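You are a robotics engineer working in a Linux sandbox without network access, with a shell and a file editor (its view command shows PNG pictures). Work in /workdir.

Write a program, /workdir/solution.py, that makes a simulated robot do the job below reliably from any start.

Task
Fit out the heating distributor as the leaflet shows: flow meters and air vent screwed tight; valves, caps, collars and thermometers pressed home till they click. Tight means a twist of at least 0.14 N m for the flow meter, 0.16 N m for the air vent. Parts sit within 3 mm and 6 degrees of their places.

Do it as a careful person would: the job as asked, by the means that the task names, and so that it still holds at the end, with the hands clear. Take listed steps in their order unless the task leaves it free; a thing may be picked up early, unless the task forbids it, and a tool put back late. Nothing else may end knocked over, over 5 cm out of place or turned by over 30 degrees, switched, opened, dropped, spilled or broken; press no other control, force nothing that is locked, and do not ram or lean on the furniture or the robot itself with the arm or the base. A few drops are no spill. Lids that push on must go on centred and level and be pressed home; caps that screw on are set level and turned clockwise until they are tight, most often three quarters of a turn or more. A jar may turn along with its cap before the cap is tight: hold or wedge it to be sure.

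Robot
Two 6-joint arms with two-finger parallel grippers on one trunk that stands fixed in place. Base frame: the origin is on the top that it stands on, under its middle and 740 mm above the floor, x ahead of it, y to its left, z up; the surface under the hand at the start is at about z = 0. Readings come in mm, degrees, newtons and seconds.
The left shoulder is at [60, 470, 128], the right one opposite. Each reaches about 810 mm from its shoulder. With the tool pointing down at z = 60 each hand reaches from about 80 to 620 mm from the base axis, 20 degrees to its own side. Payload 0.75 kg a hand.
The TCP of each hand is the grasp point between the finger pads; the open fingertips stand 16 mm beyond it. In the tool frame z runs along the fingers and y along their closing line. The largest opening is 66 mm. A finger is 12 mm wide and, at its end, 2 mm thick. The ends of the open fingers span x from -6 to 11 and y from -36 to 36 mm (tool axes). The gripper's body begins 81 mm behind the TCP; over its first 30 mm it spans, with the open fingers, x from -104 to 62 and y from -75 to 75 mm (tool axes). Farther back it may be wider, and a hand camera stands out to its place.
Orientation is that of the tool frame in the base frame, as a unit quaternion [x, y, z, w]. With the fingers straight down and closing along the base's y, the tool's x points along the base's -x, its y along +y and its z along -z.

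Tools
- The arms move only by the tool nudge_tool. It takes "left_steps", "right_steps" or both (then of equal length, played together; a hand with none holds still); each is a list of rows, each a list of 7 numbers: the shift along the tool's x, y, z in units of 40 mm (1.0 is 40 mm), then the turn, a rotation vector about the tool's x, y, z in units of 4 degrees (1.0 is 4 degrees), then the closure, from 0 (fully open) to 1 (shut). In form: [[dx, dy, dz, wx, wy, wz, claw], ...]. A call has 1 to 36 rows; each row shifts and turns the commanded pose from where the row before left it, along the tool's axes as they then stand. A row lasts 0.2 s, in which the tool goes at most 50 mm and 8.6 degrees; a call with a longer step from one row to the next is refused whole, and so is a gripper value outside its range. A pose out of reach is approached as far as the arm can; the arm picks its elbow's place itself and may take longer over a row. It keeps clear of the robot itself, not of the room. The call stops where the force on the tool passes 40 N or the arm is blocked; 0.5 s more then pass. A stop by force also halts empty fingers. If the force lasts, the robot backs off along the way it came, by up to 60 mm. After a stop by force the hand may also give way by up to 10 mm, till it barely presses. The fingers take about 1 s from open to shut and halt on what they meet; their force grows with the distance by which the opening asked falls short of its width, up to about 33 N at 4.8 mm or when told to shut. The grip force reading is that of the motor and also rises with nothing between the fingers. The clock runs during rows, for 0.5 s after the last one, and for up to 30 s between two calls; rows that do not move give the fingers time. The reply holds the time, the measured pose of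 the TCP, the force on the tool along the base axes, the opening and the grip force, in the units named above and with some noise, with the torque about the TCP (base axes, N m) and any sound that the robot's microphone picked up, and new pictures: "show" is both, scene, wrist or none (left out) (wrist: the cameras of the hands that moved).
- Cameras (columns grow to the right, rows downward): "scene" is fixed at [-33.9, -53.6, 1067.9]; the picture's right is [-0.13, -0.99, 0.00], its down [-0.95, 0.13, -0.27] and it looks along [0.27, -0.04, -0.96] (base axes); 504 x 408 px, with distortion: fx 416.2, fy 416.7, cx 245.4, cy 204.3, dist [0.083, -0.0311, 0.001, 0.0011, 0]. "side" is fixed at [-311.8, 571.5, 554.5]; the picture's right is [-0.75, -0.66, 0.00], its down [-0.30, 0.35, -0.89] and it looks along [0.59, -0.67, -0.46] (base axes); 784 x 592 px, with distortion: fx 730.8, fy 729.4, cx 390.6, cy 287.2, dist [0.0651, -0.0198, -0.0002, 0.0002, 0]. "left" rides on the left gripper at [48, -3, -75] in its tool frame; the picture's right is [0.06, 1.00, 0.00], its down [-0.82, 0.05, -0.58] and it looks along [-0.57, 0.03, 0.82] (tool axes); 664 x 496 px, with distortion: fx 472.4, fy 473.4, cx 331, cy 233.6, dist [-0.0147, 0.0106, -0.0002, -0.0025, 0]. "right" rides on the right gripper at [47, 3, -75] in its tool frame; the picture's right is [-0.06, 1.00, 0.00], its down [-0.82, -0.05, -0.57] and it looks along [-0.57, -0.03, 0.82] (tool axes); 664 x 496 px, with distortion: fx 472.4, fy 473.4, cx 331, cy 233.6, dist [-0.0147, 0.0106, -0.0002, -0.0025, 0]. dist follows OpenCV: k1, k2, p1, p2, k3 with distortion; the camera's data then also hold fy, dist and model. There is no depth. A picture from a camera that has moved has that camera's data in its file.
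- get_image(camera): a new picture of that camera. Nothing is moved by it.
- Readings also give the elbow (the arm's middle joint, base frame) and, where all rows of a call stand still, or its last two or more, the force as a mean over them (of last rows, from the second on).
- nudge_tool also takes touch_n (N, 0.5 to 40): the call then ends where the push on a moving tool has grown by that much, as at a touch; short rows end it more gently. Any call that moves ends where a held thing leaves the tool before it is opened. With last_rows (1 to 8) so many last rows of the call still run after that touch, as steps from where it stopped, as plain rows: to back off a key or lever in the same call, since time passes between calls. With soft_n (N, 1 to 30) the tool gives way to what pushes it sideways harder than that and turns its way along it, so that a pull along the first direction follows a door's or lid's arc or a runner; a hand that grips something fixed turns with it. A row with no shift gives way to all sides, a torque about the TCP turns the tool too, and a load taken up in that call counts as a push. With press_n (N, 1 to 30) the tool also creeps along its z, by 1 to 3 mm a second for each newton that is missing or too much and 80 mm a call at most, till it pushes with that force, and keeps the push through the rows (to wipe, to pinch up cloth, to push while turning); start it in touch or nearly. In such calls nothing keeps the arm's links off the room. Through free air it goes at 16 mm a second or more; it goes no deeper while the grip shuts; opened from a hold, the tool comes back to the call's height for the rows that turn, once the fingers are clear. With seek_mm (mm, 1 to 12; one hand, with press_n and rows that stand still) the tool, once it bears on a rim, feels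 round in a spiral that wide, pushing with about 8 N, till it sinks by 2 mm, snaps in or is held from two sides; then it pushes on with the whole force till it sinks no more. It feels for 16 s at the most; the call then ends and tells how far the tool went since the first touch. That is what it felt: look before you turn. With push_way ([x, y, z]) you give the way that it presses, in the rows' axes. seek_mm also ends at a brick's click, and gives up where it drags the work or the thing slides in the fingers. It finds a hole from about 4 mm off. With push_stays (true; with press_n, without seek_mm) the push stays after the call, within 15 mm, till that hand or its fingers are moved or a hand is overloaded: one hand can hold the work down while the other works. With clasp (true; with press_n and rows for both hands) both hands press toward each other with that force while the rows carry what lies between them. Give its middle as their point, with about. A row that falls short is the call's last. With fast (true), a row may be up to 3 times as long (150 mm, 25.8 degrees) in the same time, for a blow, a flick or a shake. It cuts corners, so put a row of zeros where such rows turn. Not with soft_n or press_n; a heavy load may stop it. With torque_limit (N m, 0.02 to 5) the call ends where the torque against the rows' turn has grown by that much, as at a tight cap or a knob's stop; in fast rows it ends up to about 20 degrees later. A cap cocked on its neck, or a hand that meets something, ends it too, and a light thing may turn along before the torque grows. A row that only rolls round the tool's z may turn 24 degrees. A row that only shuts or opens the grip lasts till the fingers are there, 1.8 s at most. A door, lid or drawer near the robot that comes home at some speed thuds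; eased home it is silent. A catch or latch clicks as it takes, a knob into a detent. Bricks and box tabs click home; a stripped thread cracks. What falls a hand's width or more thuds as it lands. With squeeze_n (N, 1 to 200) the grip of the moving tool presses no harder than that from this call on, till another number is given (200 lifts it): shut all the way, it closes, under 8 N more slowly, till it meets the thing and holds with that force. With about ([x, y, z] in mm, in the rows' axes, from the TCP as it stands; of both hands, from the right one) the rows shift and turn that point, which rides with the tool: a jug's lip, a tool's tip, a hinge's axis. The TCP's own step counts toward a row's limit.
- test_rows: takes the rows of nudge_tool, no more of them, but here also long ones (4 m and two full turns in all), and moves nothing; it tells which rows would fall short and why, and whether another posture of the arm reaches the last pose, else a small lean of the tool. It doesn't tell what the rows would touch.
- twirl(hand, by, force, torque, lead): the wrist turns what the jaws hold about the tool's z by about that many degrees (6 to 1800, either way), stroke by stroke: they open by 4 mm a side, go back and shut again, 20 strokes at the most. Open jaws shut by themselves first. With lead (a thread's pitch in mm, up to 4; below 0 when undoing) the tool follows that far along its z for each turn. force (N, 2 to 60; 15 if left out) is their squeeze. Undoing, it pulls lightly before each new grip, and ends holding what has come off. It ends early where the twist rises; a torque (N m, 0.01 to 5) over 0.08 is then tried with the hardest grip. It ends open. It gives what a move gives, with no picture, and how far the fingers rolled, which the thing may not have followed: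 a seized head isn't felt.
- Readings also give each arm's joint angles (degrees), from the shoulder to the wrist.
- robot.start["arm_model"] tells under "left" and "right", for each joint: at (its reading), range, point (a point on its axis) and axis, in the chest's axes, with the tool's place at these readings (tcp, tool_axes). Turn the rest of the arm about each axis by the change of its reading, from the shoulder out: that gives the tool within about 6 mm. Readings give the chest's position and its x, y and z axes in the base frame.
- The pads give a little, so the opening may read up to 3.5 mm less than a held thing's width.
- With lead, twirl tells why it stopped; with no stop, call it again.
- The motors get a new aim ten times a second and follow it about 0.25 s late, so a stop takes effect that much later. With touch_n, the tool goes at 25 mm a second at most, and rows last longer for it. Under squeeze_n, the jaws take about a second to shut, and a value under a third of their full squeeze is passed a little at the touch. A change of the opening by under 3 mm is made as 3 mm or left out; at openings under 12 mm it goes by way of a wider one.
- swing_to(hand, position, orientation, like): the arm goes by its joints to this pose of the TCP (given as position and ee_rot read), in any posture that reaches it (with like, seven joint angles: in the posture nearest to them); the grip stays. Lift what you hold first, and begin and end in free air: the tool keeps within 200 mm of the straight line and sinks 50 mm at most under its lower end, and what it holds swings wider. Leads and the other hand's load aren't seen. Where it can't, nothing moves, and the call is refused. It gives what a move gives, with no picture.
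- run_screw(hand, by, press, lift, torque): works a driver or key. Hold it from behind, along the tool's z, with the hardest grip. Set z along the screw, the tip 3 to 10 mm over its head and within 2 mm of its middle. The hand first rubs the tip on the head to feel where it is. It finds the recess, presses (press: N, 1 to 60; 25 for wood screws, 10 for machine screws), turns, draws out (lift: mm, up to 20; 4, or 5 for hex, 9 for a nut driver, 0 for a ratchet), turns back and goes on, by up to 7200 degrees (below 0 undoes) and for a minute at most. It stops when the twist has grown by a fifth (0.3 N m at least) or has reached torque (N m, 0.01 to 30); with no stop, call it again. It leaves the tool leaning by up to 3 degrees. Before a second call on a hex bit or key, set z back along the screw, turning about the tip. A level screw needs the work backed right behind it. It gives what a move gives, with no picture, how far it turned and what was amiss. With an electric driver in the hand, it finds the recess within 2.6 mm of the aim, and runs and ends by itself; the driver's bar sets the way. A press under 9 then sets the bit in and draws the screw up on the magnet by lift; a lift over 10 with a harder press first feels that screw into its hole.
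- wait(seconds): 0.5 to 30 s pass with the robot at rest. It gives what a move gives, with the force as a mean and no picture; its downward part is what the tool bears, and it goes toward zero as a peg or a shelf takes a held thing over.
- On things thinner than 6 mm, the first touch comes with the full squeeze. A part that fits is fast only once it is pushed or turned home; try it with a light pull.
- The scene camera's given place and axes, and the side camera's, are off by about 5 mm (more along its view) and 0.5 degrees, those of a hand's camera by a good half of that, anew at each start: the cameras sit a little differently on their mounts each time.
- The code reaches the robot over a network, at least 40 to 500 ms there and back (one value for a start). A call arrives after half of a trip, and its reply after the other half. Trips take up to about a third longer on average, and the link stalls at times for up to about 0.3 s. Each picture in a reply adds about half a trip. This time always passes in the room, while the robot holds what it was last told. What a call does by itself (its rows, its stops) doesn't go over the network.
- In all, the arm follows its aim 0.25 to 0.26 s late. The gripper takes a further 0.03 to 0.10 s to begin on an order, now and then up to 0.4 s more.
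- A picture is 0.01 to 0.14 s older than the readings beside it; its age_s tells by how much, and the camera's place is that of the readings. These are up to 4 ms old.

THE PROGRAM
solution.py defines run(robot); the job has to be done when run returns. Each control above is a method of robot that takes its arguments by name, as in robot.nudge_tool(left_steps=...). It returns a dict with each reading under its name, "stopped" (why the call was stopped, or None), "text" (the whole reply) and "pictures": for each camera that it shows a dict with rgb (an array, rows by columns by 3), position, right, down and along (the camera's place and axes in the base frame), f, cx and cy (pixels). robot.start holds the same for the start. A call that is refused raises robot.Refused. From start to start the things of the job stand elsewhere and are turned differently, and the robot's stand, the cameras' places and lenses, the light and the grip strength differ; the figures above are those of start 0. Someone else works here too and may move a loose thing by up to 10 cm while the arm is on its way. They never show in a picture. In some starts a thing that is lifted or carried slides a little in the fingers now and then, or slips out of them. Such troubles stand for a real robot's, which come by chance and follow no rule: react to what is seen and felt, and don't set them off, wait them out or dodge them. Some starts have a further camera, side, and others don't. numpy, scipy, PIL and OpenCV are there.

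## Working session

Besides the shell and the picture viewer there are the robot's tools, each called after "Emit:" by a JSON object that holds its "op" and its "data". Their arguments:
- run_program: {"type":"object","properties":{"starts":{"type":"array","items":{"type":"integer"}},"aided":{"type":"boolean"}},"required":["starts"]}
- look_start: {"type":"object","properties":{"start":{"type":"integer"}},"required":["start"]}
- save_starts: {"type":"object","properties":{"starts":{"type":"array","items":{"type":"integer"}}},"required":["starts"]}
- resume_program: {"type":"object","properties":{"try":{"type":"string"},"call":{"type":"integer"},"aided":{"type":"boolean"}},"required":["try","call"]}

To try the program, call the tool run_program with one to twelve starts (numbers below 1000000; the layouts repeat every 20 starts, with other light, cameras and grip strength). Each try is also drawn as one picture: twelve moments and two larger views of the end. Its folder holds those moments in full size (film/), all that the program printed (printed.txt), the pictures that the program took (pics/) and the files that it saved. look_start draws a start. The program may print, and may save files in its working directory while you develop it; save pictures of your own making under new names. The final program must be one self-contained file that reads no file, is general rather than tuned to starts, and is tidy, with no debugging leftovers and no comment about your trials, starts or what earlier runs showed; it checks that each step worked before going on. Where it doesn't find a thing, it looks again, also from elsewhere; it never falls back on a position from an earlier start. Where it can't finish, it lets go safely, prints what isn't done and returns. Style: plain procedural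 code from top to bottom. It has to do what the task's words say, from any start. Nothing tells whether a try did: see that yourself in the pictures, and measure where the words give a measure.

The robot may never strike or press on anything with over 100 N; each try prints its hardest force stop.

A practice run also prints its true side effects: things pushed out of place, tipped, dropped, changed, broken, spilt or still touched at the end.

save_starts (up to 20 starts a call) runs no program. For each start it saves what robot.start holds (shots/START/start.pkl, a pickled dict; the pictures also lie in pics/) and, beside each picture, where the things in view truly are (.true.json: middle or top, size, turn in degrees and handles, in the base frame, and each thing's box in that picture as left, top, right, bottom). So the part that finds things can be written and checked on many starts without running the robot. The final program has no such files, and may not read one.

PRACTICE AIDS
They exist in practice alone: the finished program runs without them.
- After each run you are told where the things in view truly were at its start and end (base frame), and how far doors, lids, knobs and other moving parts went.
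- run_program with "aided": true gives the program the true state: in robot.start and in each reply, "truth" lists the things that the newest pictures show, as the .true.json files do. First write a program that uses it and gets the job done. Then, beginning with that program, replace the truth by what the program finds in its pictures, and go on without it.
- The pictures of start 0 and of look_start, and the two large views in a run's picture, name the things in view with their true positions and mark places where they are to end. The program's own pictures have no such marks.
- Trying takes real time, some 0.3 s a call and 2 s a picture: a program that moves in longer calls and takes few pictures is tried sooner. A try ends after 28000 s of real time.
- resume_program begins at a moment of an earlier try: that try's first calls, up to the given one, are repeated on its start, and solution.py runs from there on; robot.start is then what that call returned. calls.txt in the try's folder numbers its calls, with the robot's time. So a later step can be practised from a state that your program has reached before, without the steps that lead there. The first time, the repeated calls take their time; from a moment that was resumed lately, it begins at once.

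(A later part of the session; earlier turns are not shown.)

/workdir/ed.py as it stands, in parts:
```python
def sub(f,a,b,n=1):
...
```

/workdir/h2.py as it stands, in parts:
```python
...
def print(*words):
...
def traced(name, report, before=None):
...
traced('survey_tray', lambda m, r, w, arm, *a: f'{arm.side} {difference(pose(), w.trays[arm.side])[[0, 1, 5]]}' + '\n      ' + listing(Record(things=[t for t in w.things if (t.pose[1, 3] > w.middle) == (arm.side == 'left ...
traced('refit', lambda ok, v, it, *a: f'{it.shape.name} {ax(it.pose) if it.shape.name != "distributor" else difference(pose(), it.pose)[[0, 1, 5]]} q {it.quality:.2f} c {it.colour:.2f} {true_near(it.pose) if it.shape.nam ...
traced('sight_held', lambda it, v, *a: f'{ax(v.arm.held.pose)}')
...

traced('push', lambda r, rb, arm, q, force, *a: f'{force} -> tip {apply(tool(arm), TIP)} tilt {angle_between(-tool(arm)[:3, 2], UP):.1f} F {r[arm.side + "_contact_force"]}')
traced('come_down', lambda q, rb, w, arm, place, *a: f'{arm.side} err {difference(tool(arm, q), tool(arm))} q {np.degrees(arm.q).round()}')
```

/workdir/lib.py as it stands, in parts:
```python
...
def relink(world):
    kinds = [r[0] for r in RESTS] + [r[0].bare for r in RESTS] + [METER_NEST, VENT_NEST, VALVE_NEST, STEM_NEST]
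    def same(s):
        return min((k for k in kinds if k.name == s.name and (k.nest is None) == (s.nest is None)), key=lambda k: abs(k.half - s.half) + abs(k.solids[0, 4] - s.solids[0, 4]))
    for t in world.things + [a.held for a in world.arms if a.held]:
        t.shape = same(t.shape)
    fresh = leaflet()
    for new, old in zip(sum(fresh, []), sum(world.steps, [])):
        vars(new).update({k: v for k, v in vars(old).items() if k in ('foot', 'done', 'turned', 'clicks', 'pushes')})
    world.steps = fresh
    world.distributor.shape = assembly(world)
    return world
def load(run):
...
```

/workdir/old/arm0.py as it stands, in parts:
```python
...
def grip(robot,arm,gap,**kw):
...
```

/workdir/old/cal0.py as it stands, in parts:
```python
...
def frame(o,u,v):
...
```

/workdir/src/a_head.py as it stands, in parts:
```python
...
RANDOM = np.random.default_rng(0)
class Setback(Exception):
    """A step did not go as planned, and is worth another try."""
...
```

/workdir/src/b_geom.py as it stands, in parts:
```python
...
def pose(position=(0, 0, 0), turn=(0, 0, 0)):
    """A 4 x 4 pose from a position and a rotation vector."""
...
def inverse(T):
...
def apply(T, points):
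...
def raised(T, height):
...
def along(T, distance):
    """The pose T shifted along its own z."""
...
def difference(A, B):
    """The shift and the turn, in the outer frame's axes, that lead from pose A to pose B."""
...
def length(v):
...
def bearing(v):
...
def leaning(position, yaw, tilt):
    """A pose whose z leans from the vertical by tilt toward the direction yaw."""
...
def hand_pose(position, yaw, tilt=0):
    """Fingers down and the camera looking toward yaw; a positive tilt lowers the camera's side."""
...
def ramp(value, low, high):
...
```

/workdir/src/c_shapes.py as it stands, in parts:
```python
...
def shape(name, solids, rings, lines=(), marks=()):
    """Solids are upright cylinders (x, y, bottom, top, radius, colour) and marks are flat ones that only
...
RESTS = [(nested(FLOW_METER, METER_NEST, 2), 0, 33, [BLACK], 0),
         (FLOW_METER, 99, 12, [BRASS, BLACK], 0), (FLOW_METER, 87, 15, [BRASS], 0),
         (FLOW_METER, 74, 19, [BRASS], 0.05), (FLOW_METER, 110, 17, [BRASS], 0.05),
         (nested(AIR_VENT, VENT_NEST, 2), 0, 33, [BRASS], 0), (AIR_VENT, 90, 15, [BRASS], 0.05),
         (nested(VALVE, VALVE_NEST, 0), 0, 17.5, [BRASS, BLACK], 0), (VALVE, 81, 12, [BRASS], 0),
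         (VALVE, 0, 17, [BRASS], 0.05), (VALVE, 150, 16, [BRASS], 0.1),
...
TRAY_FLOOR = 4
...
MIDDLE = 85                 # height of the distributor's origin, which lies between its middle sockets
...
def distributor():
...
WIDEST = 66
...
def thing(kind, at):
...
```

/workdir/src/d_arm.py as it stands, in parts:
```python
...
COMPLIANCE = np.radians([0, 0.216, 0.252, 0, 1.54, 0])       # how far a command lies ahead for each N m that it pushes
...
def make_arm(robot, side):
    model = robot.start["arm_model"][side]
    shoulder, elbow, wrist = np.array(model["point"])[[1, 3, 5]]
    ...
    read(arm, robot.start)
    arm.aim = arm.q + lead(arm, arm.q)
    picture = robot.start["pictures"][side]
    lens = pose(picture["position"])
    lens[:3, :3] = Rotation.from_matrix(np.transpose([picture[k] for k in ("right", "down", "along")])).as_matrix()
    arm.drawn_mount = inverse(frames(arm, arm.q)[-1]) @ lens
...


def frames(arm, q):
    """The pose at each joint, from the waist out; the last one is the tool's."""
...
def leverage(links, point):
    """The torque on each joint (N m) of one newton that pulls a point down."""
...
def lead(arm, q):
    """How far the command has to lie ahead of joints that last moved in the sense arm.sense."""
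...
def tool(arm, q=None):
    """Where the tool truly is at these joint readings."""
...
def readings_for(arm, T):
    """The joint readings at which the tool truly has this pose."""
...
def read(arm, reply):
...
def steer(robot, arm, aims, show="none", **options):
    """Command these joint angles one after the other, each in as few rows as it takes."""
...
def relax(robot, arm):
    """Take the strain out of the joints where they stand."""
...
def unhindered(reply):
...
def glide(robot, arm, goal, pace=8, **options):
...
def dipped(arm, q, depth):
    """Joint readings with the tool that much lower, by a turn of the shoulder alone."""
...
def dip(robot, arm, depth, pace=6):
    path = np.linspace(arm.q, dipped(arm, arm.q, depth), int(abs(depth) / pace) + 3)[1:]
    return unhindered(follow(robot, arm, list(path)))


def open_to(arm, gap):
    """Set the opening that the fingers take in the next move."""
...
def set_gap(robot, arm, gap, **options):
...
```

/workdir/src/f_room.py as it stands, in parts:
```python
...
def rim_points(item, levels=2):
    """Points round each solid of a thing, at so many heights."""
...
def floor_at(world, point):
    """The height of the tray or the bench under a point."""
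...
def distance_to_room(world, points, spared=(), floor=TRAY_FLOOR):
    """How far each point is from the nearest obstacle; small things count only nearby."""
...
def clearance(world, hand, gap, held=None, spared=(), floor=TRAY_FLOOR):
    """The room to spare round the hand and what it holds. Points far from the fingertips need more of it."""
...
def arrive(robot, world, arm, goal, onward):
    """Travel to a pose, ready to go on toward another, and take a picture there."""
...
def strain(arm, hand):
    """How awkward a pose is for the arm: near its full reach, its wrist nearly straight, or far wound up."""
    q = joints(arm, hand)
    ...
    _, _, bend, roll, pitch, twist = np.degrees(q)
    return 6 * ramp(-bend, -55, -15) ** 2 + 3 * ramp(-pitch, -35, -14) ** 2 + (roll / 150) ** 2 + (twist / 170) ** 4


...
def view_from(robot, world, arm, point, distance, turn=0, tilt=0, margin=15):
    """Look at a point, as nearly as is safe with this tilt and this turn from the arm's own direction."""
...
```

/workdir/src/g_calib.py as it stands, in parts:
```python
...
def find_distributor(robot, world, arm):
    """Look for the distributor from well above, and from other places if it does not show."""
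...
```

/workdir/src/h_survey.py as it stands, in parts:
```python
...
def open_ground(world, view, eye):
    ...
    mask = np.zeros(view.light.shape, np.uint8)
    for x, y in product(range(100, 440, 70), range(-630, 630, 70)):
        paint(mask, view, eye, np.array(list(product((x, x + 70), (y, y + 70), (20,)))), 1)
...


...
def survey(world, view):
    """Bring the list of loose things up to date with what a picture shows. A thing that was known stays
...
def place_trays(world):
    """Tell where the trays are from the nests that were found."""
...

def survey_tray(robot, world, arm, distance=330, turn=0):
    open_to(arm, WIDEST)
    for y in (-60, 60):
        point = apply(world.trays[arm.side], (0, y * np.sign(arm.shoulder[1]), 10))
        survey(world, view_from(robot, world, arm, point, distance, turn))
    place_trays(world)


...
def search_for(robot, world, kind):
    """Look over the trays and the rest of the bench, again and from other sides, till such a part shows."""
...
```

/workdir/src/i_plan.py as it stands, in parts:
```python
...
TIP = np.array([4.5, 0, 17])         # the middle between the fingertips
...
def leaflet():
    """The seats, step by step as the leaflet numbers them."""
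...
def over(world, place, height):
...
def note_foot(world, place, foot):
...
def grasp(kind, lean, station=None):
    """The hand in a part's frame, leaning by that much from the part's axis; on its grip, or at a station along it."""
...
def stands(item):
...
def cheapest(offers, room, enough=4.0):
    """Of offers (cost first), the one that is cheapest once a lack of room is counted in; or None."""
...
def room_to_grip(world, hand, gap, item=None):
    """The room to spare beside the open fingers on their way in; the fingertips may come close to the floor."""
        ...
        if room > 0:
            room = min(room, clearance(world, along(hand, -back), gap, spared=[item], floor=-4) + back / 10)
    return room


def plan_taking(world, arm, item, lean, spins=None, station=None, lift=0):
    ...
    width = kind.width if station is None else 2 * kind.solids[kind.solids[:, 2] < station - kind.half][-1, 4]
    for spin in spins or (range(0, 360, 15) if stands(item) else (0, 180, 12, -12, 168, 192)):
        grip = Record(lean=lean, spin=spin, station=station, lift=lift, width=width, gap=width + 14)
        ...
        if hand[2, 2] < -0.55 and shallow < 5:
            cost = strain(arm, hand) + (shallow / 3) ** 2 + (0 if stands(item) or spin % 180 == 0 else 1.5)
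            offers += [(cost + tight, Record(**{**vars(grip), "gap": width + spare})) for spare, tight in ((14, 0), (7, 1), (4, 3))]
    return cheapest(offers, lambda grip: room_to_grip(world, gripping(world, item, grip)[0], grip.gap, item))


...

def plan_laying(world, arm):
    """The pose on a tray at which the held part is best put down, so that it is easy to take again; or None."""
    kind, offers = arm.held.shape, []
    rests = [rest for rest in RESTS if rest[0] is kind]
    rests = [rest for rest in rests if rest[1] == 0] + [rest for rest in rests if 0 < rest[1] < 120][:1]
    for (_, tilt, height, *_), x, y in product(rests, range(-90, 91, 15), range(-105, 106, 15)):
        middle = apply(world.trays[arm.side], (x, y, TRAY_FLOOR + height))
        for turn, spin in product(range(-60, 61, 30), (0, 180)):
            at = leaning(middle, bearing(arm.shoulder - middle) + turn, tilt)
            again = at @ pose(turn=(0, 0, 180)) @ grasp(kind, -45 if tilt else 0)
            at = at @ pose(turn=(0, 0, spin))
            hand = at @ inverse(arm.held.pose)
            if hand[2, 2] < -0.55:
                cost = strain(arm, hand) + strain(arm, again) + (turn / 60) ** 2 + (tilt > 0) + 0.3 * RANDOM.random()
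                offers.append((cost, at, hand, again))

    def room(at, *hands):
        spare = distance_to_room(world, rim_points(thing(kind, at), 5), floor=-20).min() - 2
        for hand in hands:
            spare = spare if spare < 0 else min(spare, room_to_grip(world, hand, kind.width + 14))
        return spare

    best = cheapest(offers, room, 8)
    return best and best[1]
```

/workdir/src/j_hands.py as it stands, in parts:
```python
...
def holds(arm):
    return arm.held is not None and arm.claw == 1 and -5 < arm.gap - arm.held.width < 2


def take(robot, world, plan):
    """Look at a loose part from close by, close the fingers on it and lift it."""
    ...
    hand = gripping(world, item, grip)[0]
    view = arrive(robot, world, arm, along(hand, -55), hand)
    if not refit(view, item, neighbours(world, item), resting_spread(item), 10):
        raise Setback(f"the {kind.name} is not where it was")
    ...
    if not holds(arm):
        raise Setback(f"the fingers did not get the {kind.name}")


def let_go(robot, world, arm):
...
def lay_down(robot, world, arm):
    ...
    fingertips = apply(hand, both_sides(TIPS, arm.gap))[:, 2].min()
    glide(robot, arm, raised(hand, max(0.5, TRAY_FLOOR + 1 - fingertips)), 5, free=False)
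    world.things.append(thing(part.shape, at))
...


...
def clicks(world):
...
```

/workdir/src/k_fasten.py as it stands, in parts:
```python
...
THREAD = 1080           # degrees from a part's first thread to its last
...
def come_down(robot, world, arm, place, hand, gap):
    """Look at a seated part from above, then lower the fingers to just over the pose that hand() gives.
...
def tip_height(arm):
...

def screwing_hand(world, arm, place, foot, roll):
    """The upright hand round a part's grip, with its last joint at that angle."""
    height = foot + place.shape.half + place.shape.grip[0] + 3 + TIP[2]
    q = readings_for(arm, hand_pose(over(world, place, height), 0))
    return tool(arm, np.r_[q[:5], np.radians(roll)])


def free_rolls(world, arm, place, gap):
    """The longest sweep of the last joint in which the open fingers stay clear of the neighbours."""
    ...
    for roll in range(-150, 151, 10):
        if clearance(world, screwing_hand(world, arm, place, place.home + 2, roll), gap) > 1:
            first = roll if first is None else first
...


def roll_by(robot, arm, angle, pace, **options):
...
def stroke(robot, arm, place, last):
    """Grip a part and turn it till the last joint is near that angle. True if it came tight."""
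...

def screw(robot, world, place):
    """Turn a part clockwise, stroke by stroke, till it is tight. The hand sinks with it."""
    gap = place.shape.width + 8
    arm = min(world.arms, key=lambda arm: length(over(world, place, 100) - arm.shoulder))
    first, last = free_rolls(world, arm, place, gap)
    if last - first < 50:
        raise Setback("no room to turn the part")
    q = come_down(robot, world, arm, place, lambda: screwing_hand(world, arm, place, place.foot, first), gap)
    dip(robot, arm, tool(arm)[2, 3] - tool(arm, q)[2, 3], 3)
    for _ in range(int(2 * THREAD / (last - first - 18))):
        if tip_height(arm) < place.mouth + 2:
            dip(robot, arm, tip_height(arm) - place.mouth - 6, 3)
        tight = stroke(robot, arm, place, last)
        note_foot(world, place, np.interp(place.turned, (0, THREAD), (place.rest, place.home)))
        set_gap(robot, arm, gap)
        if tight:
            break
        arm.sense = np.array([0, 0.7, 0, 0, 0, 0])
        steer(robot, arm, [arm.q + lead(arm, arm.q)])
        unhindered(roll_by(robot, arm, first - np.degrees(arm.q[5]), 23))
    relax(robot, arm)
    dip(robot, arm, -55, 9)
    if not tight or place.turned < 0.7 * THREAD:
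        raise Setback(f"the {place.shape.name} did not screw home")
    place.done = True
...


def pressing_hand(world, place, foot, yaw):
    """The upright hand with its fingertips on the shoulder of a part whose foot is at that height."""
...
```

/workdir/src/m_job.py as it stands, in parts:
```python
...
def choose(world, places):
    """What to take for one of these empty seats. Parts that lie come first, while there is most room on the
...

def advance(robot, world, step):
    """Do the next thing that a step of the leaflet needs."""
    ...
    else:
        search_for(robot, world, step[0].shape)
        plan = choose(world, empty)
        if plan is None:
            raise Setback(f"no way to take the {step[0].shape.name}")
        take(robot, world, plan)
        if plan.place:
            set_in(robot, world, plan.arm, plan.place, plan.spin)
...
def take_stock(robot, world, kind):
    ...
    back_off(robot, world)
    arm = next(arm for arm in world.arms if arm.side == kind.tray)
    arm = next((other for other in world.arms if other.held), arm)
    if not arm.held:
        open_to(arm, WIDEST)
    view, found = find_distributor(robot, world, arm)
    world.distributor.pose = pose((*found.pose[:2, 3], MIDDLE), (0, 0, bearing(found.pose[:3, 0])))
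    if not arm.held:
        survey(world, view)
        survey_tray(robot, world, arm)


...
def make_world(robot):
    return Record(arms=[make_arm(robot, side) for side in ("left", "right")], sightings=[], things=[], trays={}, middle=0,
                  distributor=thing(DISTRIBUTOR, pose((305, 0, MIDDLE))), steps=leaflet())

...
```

```bash
cd /workdir; python3 - <<'EOF'
from ed import sub
sub('i_plan.py','''            room = min(room, clearance(world, along(hand, -back), gap, spared=[item], floor=-4) + back / 10)
''','''            room = min(room, clearance(world, along(hand, -back), gap, spared=[item], floor=-4) + back / 10 + world.leeway)
''')
sub('i_plan.py','''(0, 180, 12, -12, 168, 192)):''','''[half + roll for half in (0, 180) for roll in range(-24, 25, 12)]):''')
sub('i_plan.py','''            cost = strain(arm, hand) + (shallow / 3) ** 2 + (0 if stands(item) or spin % 180 == 0 else 1.5)
''','''            cost = strain(arm, hand) + (shallow / 3) ** 2 + (0 if stands(item) else abs((spin + 90) % 180 - 90) / 8)
            cost += sum(5 * np.exp(-(length(difference(hand, failed)) / 30) ** 2) for failed in world.failed_grips)
''')
s=open('src/i_plan.py').read()
a=s.index('def plan_laying')
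s=s[:a]+'''def plan_laying(world, arm):
    """The pose on or before a tray at which the held part is best put down, so that it is easy to take again; or None."""
    kind, offers = arm.held.shape, []
    rests = [rest for rest in RESTS if rest[0] is kind]
    rests = [rest for rest in rests if rest[1] == 0] + [rest for rest in rests if 0 < rest[1] < 120][:1]
    for (_, tilt, height, *_), turn, spin in product(rests, range(-150, 181, 30), (0, 180)):
        at = leaning((0, 0, 0), turn, tilt) @ pose(turn=(0, 0, spin))
        if (at @ inverse(arm.held.pose))[2, 2] > -0.55:
            continue
        for x, y in product([-170, *range(-90, 91, 15)], range(-105, 106, 15)):
            middle = apply(world.trays[arm.side], (x, y, height))
            middle[2] += floor_at(world, middle)
            at = leaning(middle, bearing(arm.shoulder - middle) + turn, tilt)
            again = at @ pose(turn=(0, 0, 180)) @ grasp(kind, 0 if tilt == 0 else -45 if abs(turn) < 70 else -90)
            at = at @ pose(turn=(0, 0, spin))
            hand = at @ inverse(arm.held.pose)
            cost = strain(arm, hand) + min(strain(arm, again), 5) + (tilt > 0) * (1 + min((turn / 60) ** 2, 5)) + 2 * (x < -90)
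            offers.append((cost + 0.3 * RANDOM.random(), at, hand, again))

    def room(at, *hands):
        spare = distance_to_room(world, rim_points(thing(kind, at), 5), floor=-20).min() - 4
        for hand in hands:
            spare = spare if spare < 0 else min(spare, room_to_grip(world, hand, kind.width + 14))
        return spare

    best = cheapest(offers, room, 8)
    return best and best[1]
'''
open('src/i_plan.py','w').write(s)
sub('f_room.py','''    """How awkward a pose is for the arm: near its full reach, its wrist nearly straight, or far wound up."""''','''    """How awkward a pose is for the arm: near its full reach, far wound up, or with its wrist nearly straight
    or bent so far that it trembles."""''')
sub('f_room.py','''    return 6 * ramp(-bend, -55, -15) ** 2 + 3 * ramp(-pitch, -35, -14) ** 2 + (roll / 150) ** 2 + (twist / 170) ** 4
''','''    wrist = 3 * ramp(-pitch, -35, -14) ** 2 + ramp(pitch, 60, 90) + (roll / 150) ** 2 + (twist / 170) ** 4
    return 6 * ramp(-bend, -55, -15) ** 2 + wrist
''')
sub('j_hands.py','''    return arm.held is not None and arm.claw == 1 and -5 < arm.gap - arm.held.width < 2
''','''    return arm.held is not None and arm.claw == 1 and arm.held.width - 5 < arm.gap < arm.held.shape.width + 2
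''')
sub('j_hands.py','''    view = arrive(robot, world, arm, along(hand, -55), hand)
''','''    world.failed_grips.append(hand)
    view = arrive(robot, world, arm, along(hand, -55), hand)
''')
sub('j_hands.py','''        raise Setback(f"the fingers did not get the {kind.name}")
''','''        raise Setback(f"the fingers did not get the {kind.name}")
    world.failed_grips, world.leeway = [], 0
''')
sub('j_hands.py','''    glide(robot, arm, raised(hand, max(0.5, TRAY_FLOOR + 1 - fingertips)), 5, free=False)''','''    glide(robot, arm, raised(hand, max(0.5, floor_at(world, at[:3, 3]) + 1 - fingertips)), 5, free=False)''')
sub('h_survey.py','''def survey_tray(robot, world, arm, distance=330, turn=0):
    open_to(arm, WIDEST)
    for y in (-60, 60):
        point = apply(world.trays[arm.side], (0, y * np.sign(arm.shoulder[1]), 10))
        survey(world, view_from(robot, world, arm, point, distance, turn))
    place_trays(world)
''','''def survey_spot(robot, world, arm, point, distance, turn=0):
    open_to(arm, WIDEST)
    survey(world, view_from(robot, world, arm, point, distance, turn))


def survey_tray(robot, world, arm):
    for x, y in ((30, -60), (30, 60), (-60, 60), (-60, -60)):
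        survey_spot(robot, world, arm, apply(world.trays[arm.side], (x, y * np.sign(arm.shoulder[1]), 10)), 290)
    place_trays(world)
''')
sub('h_survey.py','''        open_to(arm, WIDEST)
        point = np.array([x, world.middle + y * np.sign(arm.shoulder[1]), 10])
        survey(world, view_from(robot, world, arm, point, distance, turn))
''','''        survey_spot(robot, world, arm, np.array([x, world.middle + y * np.sign(arm.shoulder[1]), 10]), distance, turn)
''')
sub('j_hands.py','''    open_to(arm, WIDEST)
    survey(world, view_from(robot, world, arm, at[:3, 3], 200))
''','')
sub('h_survey.py','''    for x, y in product(range(100, 440, 70), range(-630, 630, 70)):''','''    for x, y in product(range(60, 480, 70), range(-630, 630, 70)):''')
sub('m_job.py','''        search_for(robot, world, step[0].shape)
        plan = choose(world, empty)
        if plan is None:
            raise Setback(f"no way to take the {step[0].shape.name}")
        take(robot, world, plan)
''','''        plan = find_plan(robot, world, empty)
        take(robot, world, plan)
''')
sub('m_job.py','''def advance(''','''def find_plan(robot, world, places):
    """Choose what to take, look at it and at what is round it, and choose again with that in mind."""
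    looked = []
    for _ in range(5):
        search_for(robot, world, places[0].shape)
        for world.leeway in (0, 2, 4):
            plan = choose(world, places)
            if plan:
                break
        else:
            break
        point = plan.item.pose[:3, 3]
        if any(length(point - spot) < 40 for spot in looked):
            return plan
        looked.append(point)
        survey_spot(robot, world, plan.arm, point, 200)
    raise Setback(f"no way to take the {places[0].shape.name}")


def advance(''')
sub('m_job.py','''    arm = next(arm for arm in world.arms if arm.side == kind.tray)
    arm = next((other for other in world.arms if other.held), arm)
    if not arm.held:
        open_to(arm, WIDEST)
    view, found = find_distributor(robot, world, arm)
    world.distributor.pose = pose((*found.pose[:2, 3], MIDDLE), (0, 0, bearing(found.pose[:3, 0])))
    if not arm.held:
        survey(world, view)
        survey_tray(robot, world, arm)
''','''    arm = min(world.arms, key=lambda arm: (arm.held is not None, arm.side != kind.tray))
    open_to(arm, WIDEST)
    view, found = find_distributor(robot, world, arm)
    world.distributor.pose = pose((*found.pose[:2, 3], MIDDLE), (0, 0, bearing(found.pose[:3, 0])))
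    survey(world, view)
    if arm.side == kind.tray:
        survey_tray(robot, world, arm)
''')
sub('m_job.py','''steps=leaflet())''','''steps=leaflet(), failed_grips=[], leeway=0)''')
sub('d_arm.py','''    path = np.linspace(arm.q, dipped(arm, arm.q, depth), int(abs(depth) / pace) + 3)[1:]
''','''    arm.aim = arm.q + lead(arm, arm.q)
    path = np.linspace(arm.q, dipped(arm, arm.q, depth), int(abs(depth) / pace) + 3)[1:]
''')
s=open('src/k_fasten.py').read()
s=s.replace('''def screwing_hand(world, arm, place, foot, roll):
    """The upright hand round a part's grip, with its last joint at that angle."""
    height = foot + place.shape.half + place.shape.grip[0] + 3 + TIP[2]
    q = readings_for(arm, hand_pose(over(world, place, height), 0))
''','''def grip_height(place):
    """The height at which the fingertips hold a part's grip from its first turn to its last."""
    return place.home + place.shape.half + place.shape.grip[0] + 5.5


def keep_height(robot, arm, height):
    """Bring the fingertips near a height, from above."""
    if tip_height(arm) < height - 2.5:
        dip(robot, arm, tip_height(arm) - height - 4, 3)
    if tip_height(arm) > height + 1.5:
        dip(robot, arm, tip_height(arm) - height, 3)


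def screwing_hand(world, arm, place, roll):
    """The upright hand round a part's grip, with its last joint at that angle."""
    q = readings_for(arm, hand_pose(over(world, place, grip_height(place) + TIP[2]), 0))
''')
s=s.replace("screwing_hand(world, arm, place, place.home + 2, roll), gap) > 1:","raised(screwing_hand(world, arm, place, roll), -1), gap) > 1:")
a=s.index('def screw(robot');b=s.index('def pressing_hand')
s=s[:a]+'''def screw(robot, world, place):
    """Turn a part clockwise, stroke by stroke, till it is tight."""
    gap = place.shape.width + 8
    arm = min(world.arms, key=lambda arm: length(over(world, place, 100) - arm.shoulder))
    first, last = free_rolls(world, arm, place, gap)
    if last - first < 50:
        raise Setback("no room to turn the part")
    come_down(robot, world, arm, place, lambda: screwing_hand(world, arm, place, first), gap)
    for _ in range(int(2 * THREAD / (last - first - 18))):
        keep_height(robot, arm, grip_height(place))
        tight = stroke(robot, arm, place, last)
        note_foot(world, place, np.interp(place.turned, (0, THREAD), (place.rest, place.home)))
        set_gap(robot, arm, gap)
        if tight:
            break
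        unhindered(roll_by(robot, arm, first - np.degrees(arm.q[5]), 23))
    dip(robot, arm, -55, 9)
    if not tight or place.turned < 0.7 * THREAD:
        raise Setback(f"the {place.shape.name} did not screw home")
    place.done = True
    note_foot(world, place, place.home)


'''+s[b:]
a=s.index('def pressing_hand')
s=s[:a]+'''def fingertip(tilt):
    """The point between the fingertips that is lowest when the hand is tilted that way, in the tool frame."""
    return TIP + (5.75 * np.sign(tilt), 0, 0)


def pressing_hand(world, place, foot, yaw, tilt):
    """The hand with its fingertips on the shoulder of a part whose foot is at that height."""
    return hand_pose(over(world, place, foot + place.shoulder), yaw, tilt) @ pose(-fingertip(tilt))


def push(robot, arm, q, tip, force, rows):
    """Command the joints so far beyond the readings q that the tip, held up there, presses straight down."""
    links = np.array(frames(arm, q))
    torques = force * leverage(links, apply(links[-1], tip))
    arm.sense = np.sign(torques) * (0, 1, 1, 0, 0, 0)
    return steer(robot, arm, list(np.linspace(arm.aim, q + lead(arm, q) + COMPLIANCE * torques, rows + 1)[1:]))


def press(robot, world, place):
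    """Push a part down with the fingertips, harder and harder, till it clicks. The hand leans only in the
    arm's own plane, where the wrist is stiff."""
    def room(arm, yaw, tilt):
        hand = pressing_hand(world, place, place.foot + 1, yaw, tilt)
        return clearance(world, hand, place.straddle) + 2.5

    offers = []
    for arm in world.arms:
        outward = bearing(over(world, place, 0) - arm.shoulder)
        ways = [(outward + turn, 0) for turn in range(0, 360, 15)]
        ways += [way for lean in (10, 17) for way in ((outward, lean), (outward + 180, -lean))]
        offers += [(strain(arm, pressing_hand(world, place, place.foot, *way)) + (way[1] / 30) ** 2 + 0.3 * RANDOM.random(), arm, *way)
                   for way in ways]
    best = cheapest(offers, room, 3)
    if best is None:
        raise Setback("no room to press the part")
    _, arm, yaw, tilt = best

    def left_to_go():
        return apply(tool(arm), fingertip(tilt))[2] - place.home - place.shoulder

    come_down(robot, world, arm, place, lambda: pressing_hand(world, place, place.foot, yaw, tilt), place.straddle)
    q = dipped(arm, arm.q, left_to_go())
    for force in range(5, 40, 4):
        stopped = push(robot, arm, q, fingertip(tilt), force, 3)["stopped"]
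        if stopped or clicks(world) > place.clicks or left_to_go() < -8:
            break
    relax(robot, arm)
    dip(robot, arm, -50, 9)
    place.done = clicks(world) > place.clicks
    if not place.done:
        raise Setback(f"the {place.shape.name} did not click")
    note_foot(world, place, place.home)
'''
open('src/k_fasten.py','w').write(s)
for f in ('h2.py','lib.py'):
    s=open(f).read()
    s=s.replace("    world.steps = fresh\n","    world.steps = fresh\n    vars(world).setdefault('failed_grips', []); vars(world).setdefault('leeway', 0)\n")
    s=s.replace("lambda r, rb, arm, q, force, *a: f'{force} -> tip {apply(tool(arm), TIP)}","lambda r, rb, arm, q, tip, force, *a: f'{force} -> tip {apply(tool(arm), tip)}")
    s=s.replace("traced('refit', lambda ok, v, it, *a: f'","traced('refit', lambda ok, v, it, o, sp, tries=6: None if tries == 3 and it.shape.name != 'distributor' else f'")
    open(f,'w').write(s)
EOF
python3 - <<'EOF'
from lib import *
print(hand_pose((0,0,0),0,15)[:3,:3])
for t in (15,-15): print(t,apply(hand_pose((0,0,0),0,t),np.array([(10.2,0,17),(-1.3,0,17)]))[:,2], fingertip(t))
EOF
cat t12.py; ./tr.sh 018_start5 418 428 | grep "mark\|choose\|take"
```

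```text
[[ -0.97   0.00   0.26]
 [  0.00   1.00   0.00]
 [ -0.26   0.00  -0.97]]
15 [-19.06 -16.08] [ 10.25   0.00  17.00]
-15 [-13.78 -16.76] [ -1.25   0.00  17.00]
# offline planner test on the 20 layouts
from lib import *
NAMES={'flow meter':FLOW_METER,'air vent':AIR_VENT,'locking collar':COLLAR,'valve insert':VALVE,'valve cap':CAP,'red thermometer':RED_THERMOMETER,'blue thermometer':BLUE_THERMOMETER}
def true_world(i):
    start=pickle.load(open(f'shots/{i}/start.pkl','rb'));w=make_world(Record(start=start));T=truth(i)
    d=next(t for t in T if t['name'].startswith('heating'))
    w.distributor.pose=pose((*d['centre'][:2],MIDDLE),(0,0,d['yaw']+90))
    for side,nm,off in(('left','blue thermometer',(70,0)),('right','red thermometer',(70,78))):
        t=next((t for t in T if t['name']==nm),None)
        if t is None:
            t=next((t for t in T if t['name']=='air vent'),None) if side=='right' else None;off=(70,-78)
        w.trays[side]=pose((*t['centre'][:2],0),(0,0,t['yaw']+90))@pose((-off[0],-off[1],0)) if t else pose((332,d['centre'][1]+(315 if side=='left' else -315),0))
    w.middle=(w.trays['left'][1,3]+w.trays['right'][1,3])/2
    for t in T:
        if t['name'] in NAMES:
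            k=NAMES[t['name']]
            if t['tilt']<10: k=next((r[0] for r in RESTS if r[0].bare is k and r[0].nest),k)
            w.things.append(thing(k,leaning(t['centre'],t['yaw']+180,t['tilt'])))
    for side,n in(('left',VALVE_NEST),('right',METER_NEST)):
        for y in(0,78,-78):
            p=apply(w.trays[side],(0,y,TRAY_FLOOR+n.half))
            if not any(it.shape.nest and length(it.pose[:2,3]-p[:2])<8 for it in w.things): w.things.append(thing(n,pose(p)))
    return w
def shuffle(w,rng):
    for it in w.things:
        if not stands(it):
            p=it.pose[:3,3].copy();tilt=angle_between(it.pose[:3,2],UP)
            for k in range(200):
                it.pose=leaning(p+np.r_[rng.normal(size=2)*k/20,0],rng.uniform(0,360),tilt)
                pts=np.vstack([rim_points(it),apply(it.pose,[(7.5*np.cos(a),7.5*np.sin(a),z) for a in range(6) for z in np.arange(-it.shape.half,it.shape.half-6,4)])])
                if distance_to_room(w,pts,[it],-20).min()>(-2 if tilt==87 else -.3): break
if __name__=='__main__':
  for i in map(int,sys.argv[1:]):
    w=true_world(i%20);shuffle(w,np.random.default_rng(i));t0=time.time();out=[]
    for step in w.steps:
        while any(p.foot is None for p in step):
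            empty=[p for p in step if p.foot is None];items=loose(w,step[0].shape)
            if not items: out.append('missing '+step[0].shape.name);break
            plan=choose(w,empty)
            if plan is None: out.append(f'STUCK {step[0].shape.name} {[axis(it.pose).round() for it in items]}');break
            g=plan.grip;kind=plan.item.shape.bare;in_hand=gripping(w,plan.item,g)[1]
            forget(w,plan.item)
            if plan.place:
                note_foot(w,plan.place,plan.place.home)
                if not stands(plan.item) or plan.cost>4: out.append(f'{kind.name[:5]}{"" if stands(plan.item) else "/L"} {plan.cost:.1f} {plan.arm.side[0]} {g.lean}')
            else:
                plan.arm.held=thing(kind,in_hand);at=plan_laying(w,plan.arm);plan.arm.held=None
                out.append(f'RELAY {kind.name[:5]} {plan.cost:.1f} {g.lean} st {g.station} lift {g.lift} gap {g.gap-g.width:.0f} {"NOWHERE" if at is None else ""}')
                if at is None: break
                w.things.append(thing(kind,at))
                if sum('RELAY' in o for o in out)>6: break
    print(i,round(time.time()-t0),' | '.join(out),flush=True)
[419 1052s] ## mark 419 valve insert
[419 1052s] choose valve insert [358.5 253.3 12.3 -68.3 81.3] cost 3.7 left {'lean': -55, 'spin': 180, 'station': None, 'lift': 0, 'width': np.float64(22.9), 'gap': np.float64(36.9)} -> (56,
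[425 1070s] take gap 22.0 held [-4.2 0.0 13.5 0.1 124.8]
```

```bash
cd /workdir && ls && wc -l src/*.py && cat build.sh && ./build.sh h2.py && python3 -c "import solution" && cat h2.py
```

```text
build.sh
ed.py
h0.py
h1.py
h2.py
k0.py
lib.py
mont.py
old
pics
resume.txt
runs
shots
solution.py
src
start0
t1.py
t10.py
t11.py
t12.py
t13.py
t14.py
t15.py
t16.py
t17.py
t18.py
t19.py
t2.py
t20.py
t21.py
t22.py
t3.py
t4.py
t5.py
t6.py
t7.py
t8.py
t9.py
tr.sh
v
x1.py
x2.py
x3.py
x4.py
x5.py
x6.py
xc.py
   25 src/a_head.py
   72 src/b_geom.py
  144 src/c_shapes.py
  203 src/d_arm.py
  243 src/e_vision.py
  160 src/f_room.py
  121 src/g_calib.py
  167 src/h_survey.py
  183 src/i_plan.py
  136 src/j_hands.py
  175 src/k_fasten.py
  156 src/m_job.py
 1785 total
#!/bin/sh
# build.sh [extra files] : concatenates the sources into solution.py
cd /workdir; cat src/[a-y]_*.py "$@" > solution.py


# ---- dev harness
import pickle, time, os, traceback, copy
np.set_printoptions(suppress=True, linewidth=220, precision=1, formatter={'float': lambda x: f'{x:.1f}'})
SHOTS, CALLS, MARKS, STATE = [], [], {}, Record(tag='', world=None, truth=[], base=0, log=[], now=0, arms=[])
_print = print


def note(*words):
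    STATE.log.append(f'[{STATE.base + len(CALLS)} {STATE.now:.0f}s] ' + ' '.join(map(str, words)))


def print(*words):
    note('!!', *words)
    _print(f'[{STATE.base + len(CALLS)}]', *[str(w)[:150] for w in words])


class Logged:
    def __init__(self, robot):
        self.robot, self.start, self.Refused = robot, robot.start, robot.Refused

    def __getattr__(self, name):
        method = getattr(self.robot, name)

        def call(**args):
            t = time.time()
            reply = method(**args)
            CALLS.append(dict(name=name, args=args, wall=time.time() - t, tag=STATE.tag, at=t, aims=[a.aim.copy() for a in STATE.world.arms],
                              reply={k: v for k, v in reply.items() if k not in ('pictures', 'text')}))
            STATE.now = reply.get('time_s', STATE.now)
            if reply.get('truth'):
                STATE.truth = reply['truth']
            if reply.get('stopped') or reply.get('heard'):
                note('   *', reply.get('heard'), (reply.get('stopped') or '')[:130])
            return reply
        return call


_make_view = make_view


def make_view(arm, pic):
    SHOTS.append(dict(side=arm.side, q=arm.q, gap=arm.gap, pic={**pic, 'rgb': None}, tag=STATE.tag, call=STATE.base + len(CALLS),
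                      world=pickle.dumps(Record(**{**vars(STATE.world), 'sightings': []})), truth=STATE.truth))
    return _make_view(arm, pic)


def relink(world):
    kinds = [r[0] for r in RESTS] + [r[0].bare for r in RESTS] + [METER_NEST, VENT_NEST, VALVE_NEST, STEM_NEST]
    def same(s):
        return min((k for k in kinds if k.name == s.name and (k.nest is None) == (s.nest is None)), key=lambda k: abs(k.half - s.half) + abs(k.solids[0, 4] - s.solids[0, 4]))
    for t in world.things + [a.held for a in world.arms if a.held]:
        t.shape = same(t.shape)
    fresh = leaflet()
    for new, old in zip(sum(fresh, []), sum(world.steps, [])):
        vars(new).update({k: v for k, v in vars(old).items() if k in ('foot', 'done', 'turned', 'clicks', 'pushes')})
    world.steps = fresh
    vars(world).setdefault('failed_grips', []); vars(world).setdefault('leeway', 0)
    world.distributor.shape = assembly(world)
    return world


def ax(T):
    return np.r_[T[:3, 3], bearing(T[:3, 2]), angle_between(T[:3, 2], UP)]


def true_near(T):
    near = [t for t in STATE.truth if 'centre' in t and t['name'] != 'heating distributor']
    t = min(near, key=lambda t: length(np.array(t['centre']) - T[:3, 3])) if near else None
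    return t and f"true {t['name'][:7]} {t['centre']} {t['tilt']}" or ''


def traced(name, report, before=None):
    plain = globals()[name]
    def call(*args, **kw):
        if before:
            before(*args, **kw)
        try:
            out = plain(*args, **kw)
        except Exception as e:
            note(' ', name, 'raised', repr(e)[:100])
            raise
        text = report(out, *args, **kw)
        if text is not None:
            note(' ', name, text)
        return out
    globals()[name] = call


def mark(robot, world, step):
    STATE.tag = f'{step[0].shape.name}'
    MARKS[STATE.base + len(CALLS)] = pickle.dumps(world)
    note('## mark', STATE.base + len(CALLS), STATE.tag)


def listing(world):
    return '\n      '.join(f'{t.shape.name:17s}{"n" if t.shape.nest else " "} {ax(t.pose)} q{getattr(t, "quality", 0):.2f} c{getattr(t, "colour", 0):.2f}' for t in sorted(world.things, key=lambda t: (t.pose[1, 3] > 0, t.shape.name)))


traced('advance', lambda *a: None, mark)
traced('sight_fingers', lambda f, v: f'{v.arm.side} q {f.quality:.2f}')
traced('sight_distributor', lambda f, w, v, g, s: f'{difference(w.distributor.pose, f.pose)} q {f.quality:.2f}')
traced('calibrate', lambda m, w: f'misfit {m:.2f}')
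traced('calibrate_arms', lambda m, r, w: f'{difference(pose(), w.distributor.pose)}\n   {w.arms[0].errors}\n   {w.arms[1].errors}')
traced('survey_tray', lambda m, r, w, arm, *a: f'{arm.side} {difference(pose(), w.trays[arm.side])[[0, 1, 5]]}' + '\n      ' + listing(Record(things=[t for t in w.things if (t.pose[1, 3] > w.middle) == (arm.side == 'left')])))
traced('refit', lambda ok, v, it, o, sp, tries=6: None if tries == 3 and it.shape.name != 'distributor' else f'{it.shape.name} {ax(it.pose) if it.shape.name != "distributor" else difference(pose(), it.pose)[[0, 1, 5]]} q {it.quality:.2f} c {it.colour:.2f} {true_near(it.pose) if it.shape.name != "distributor" else ""}')
traced('sight_held', lambda it, v, *a: f'{ax(v.arm.held.pose)}')
traced('choose', lambda p, w, places: p and f'{p.item.shape.name} {ax(p.item.pose)} cost {p.cost:.1f} {p.arm.side} {vars(p.grip)} -> {p.place and (p.place.y, p.spin)}' or 'None')
traced('take', lambda f, r, w, plan: f'gap {plan.arm.gap} held {ax(plan.arm.held.pose)}')
traced('plan_laying', lambda at, *a: 'None' if at is None else ax(at))
traced('lower', lambda ok, r, w, arm, place, spin, aside: f'{place.shape.name} {ok} foot {foot_of(w, arm, place)} rest {place.rest} q {np.degrees(arm.q).round()} {true_near(tool(arm) @ arm.held.pose)}')
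traced('foot_of', lambda f, w, arm, place: f'{f} F {CALLS[-1]["reply"][arm.side + "_contact_force"]}')
traced('check_seat', lambda it, w, v, place: f'off {difference(seated(w, place, place.foot), it.pose)[:5]}')
traced('free_rolls', lambda s, w, arm, *a: f'{arm.side} {s}')
traced('roll_by', lambda r, rb, arm, angle, *a, **k: None if angle < 0 else f'{angle:.0f} -> q {np.degrees(arm.q).round()} at {tool(arm)[:3, 3]} twist {arm.twist:.2f} gap {arm.gap}')
traced('relax', lambda r, rb, arm: None, lambda rb, arm: note('  relax from', along(tool(arm), 17)[:3, 3], 'F', CALLS and CALLS[-1]['reply'][arm.side + '_contact_force']))

_make_world, _get_ready, _run = make_world, get_ready, run


def make_world(robot):
    STATE.world = _make_world(robot)
    if robot.start['time_s'] > 0:
        folder, STATE.base = open('/workdir/resume.txt').read().split()
        STATE.base = int(STATE.base)
        STATE.world = relink(pickle.loads(pickle.load(open(f'/workdir/runs/{folder}/marks.pkl', 'rb'))[STATE.base]))
    return STATE.world


def get_ready(robot, world):
    if not STATE.base:
        _get_ready(robot, world)


def run(robot):
    robot, began = Logged(robot), time.time()
    try:
        globals().get('experiment', _run)(robot)
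    except Exception:
        note(traceback.format_exc())
        traceback.print_exc()
    _print(f'calls {len(CALLS)} sim {STATE.now:.0f} wall {time.time() - began:.0f} cpu {time.process_time():.0f}')
    open('trace.txt', 'w').write('\n'.join(STATE.log) + '\n')
    pickle.dump((robot.start, SHOTS), open('log.pkl', 'wb'))
    pickle.dump(CALLS, open('calls.pkl', 'wb'))
    pickle.dump(MARKS, open('marks.pkl', 'wb'))


traced('push', lambda r, rb, arm, q, tip, force, *a: f'{force} -> tip {apply(tool(arm), tip)} tilt {angle_between(-tool(arm)[:3, 2], UP):.1f} F {r[arm.side + "_contact_force"]}')
traced('come_down', lambda q, rb, w, arm, place, *a: f'{arm.side} err {difference(tool(arm, q), tool(arm))} q {np.degrees(arm.q).round()}')
```

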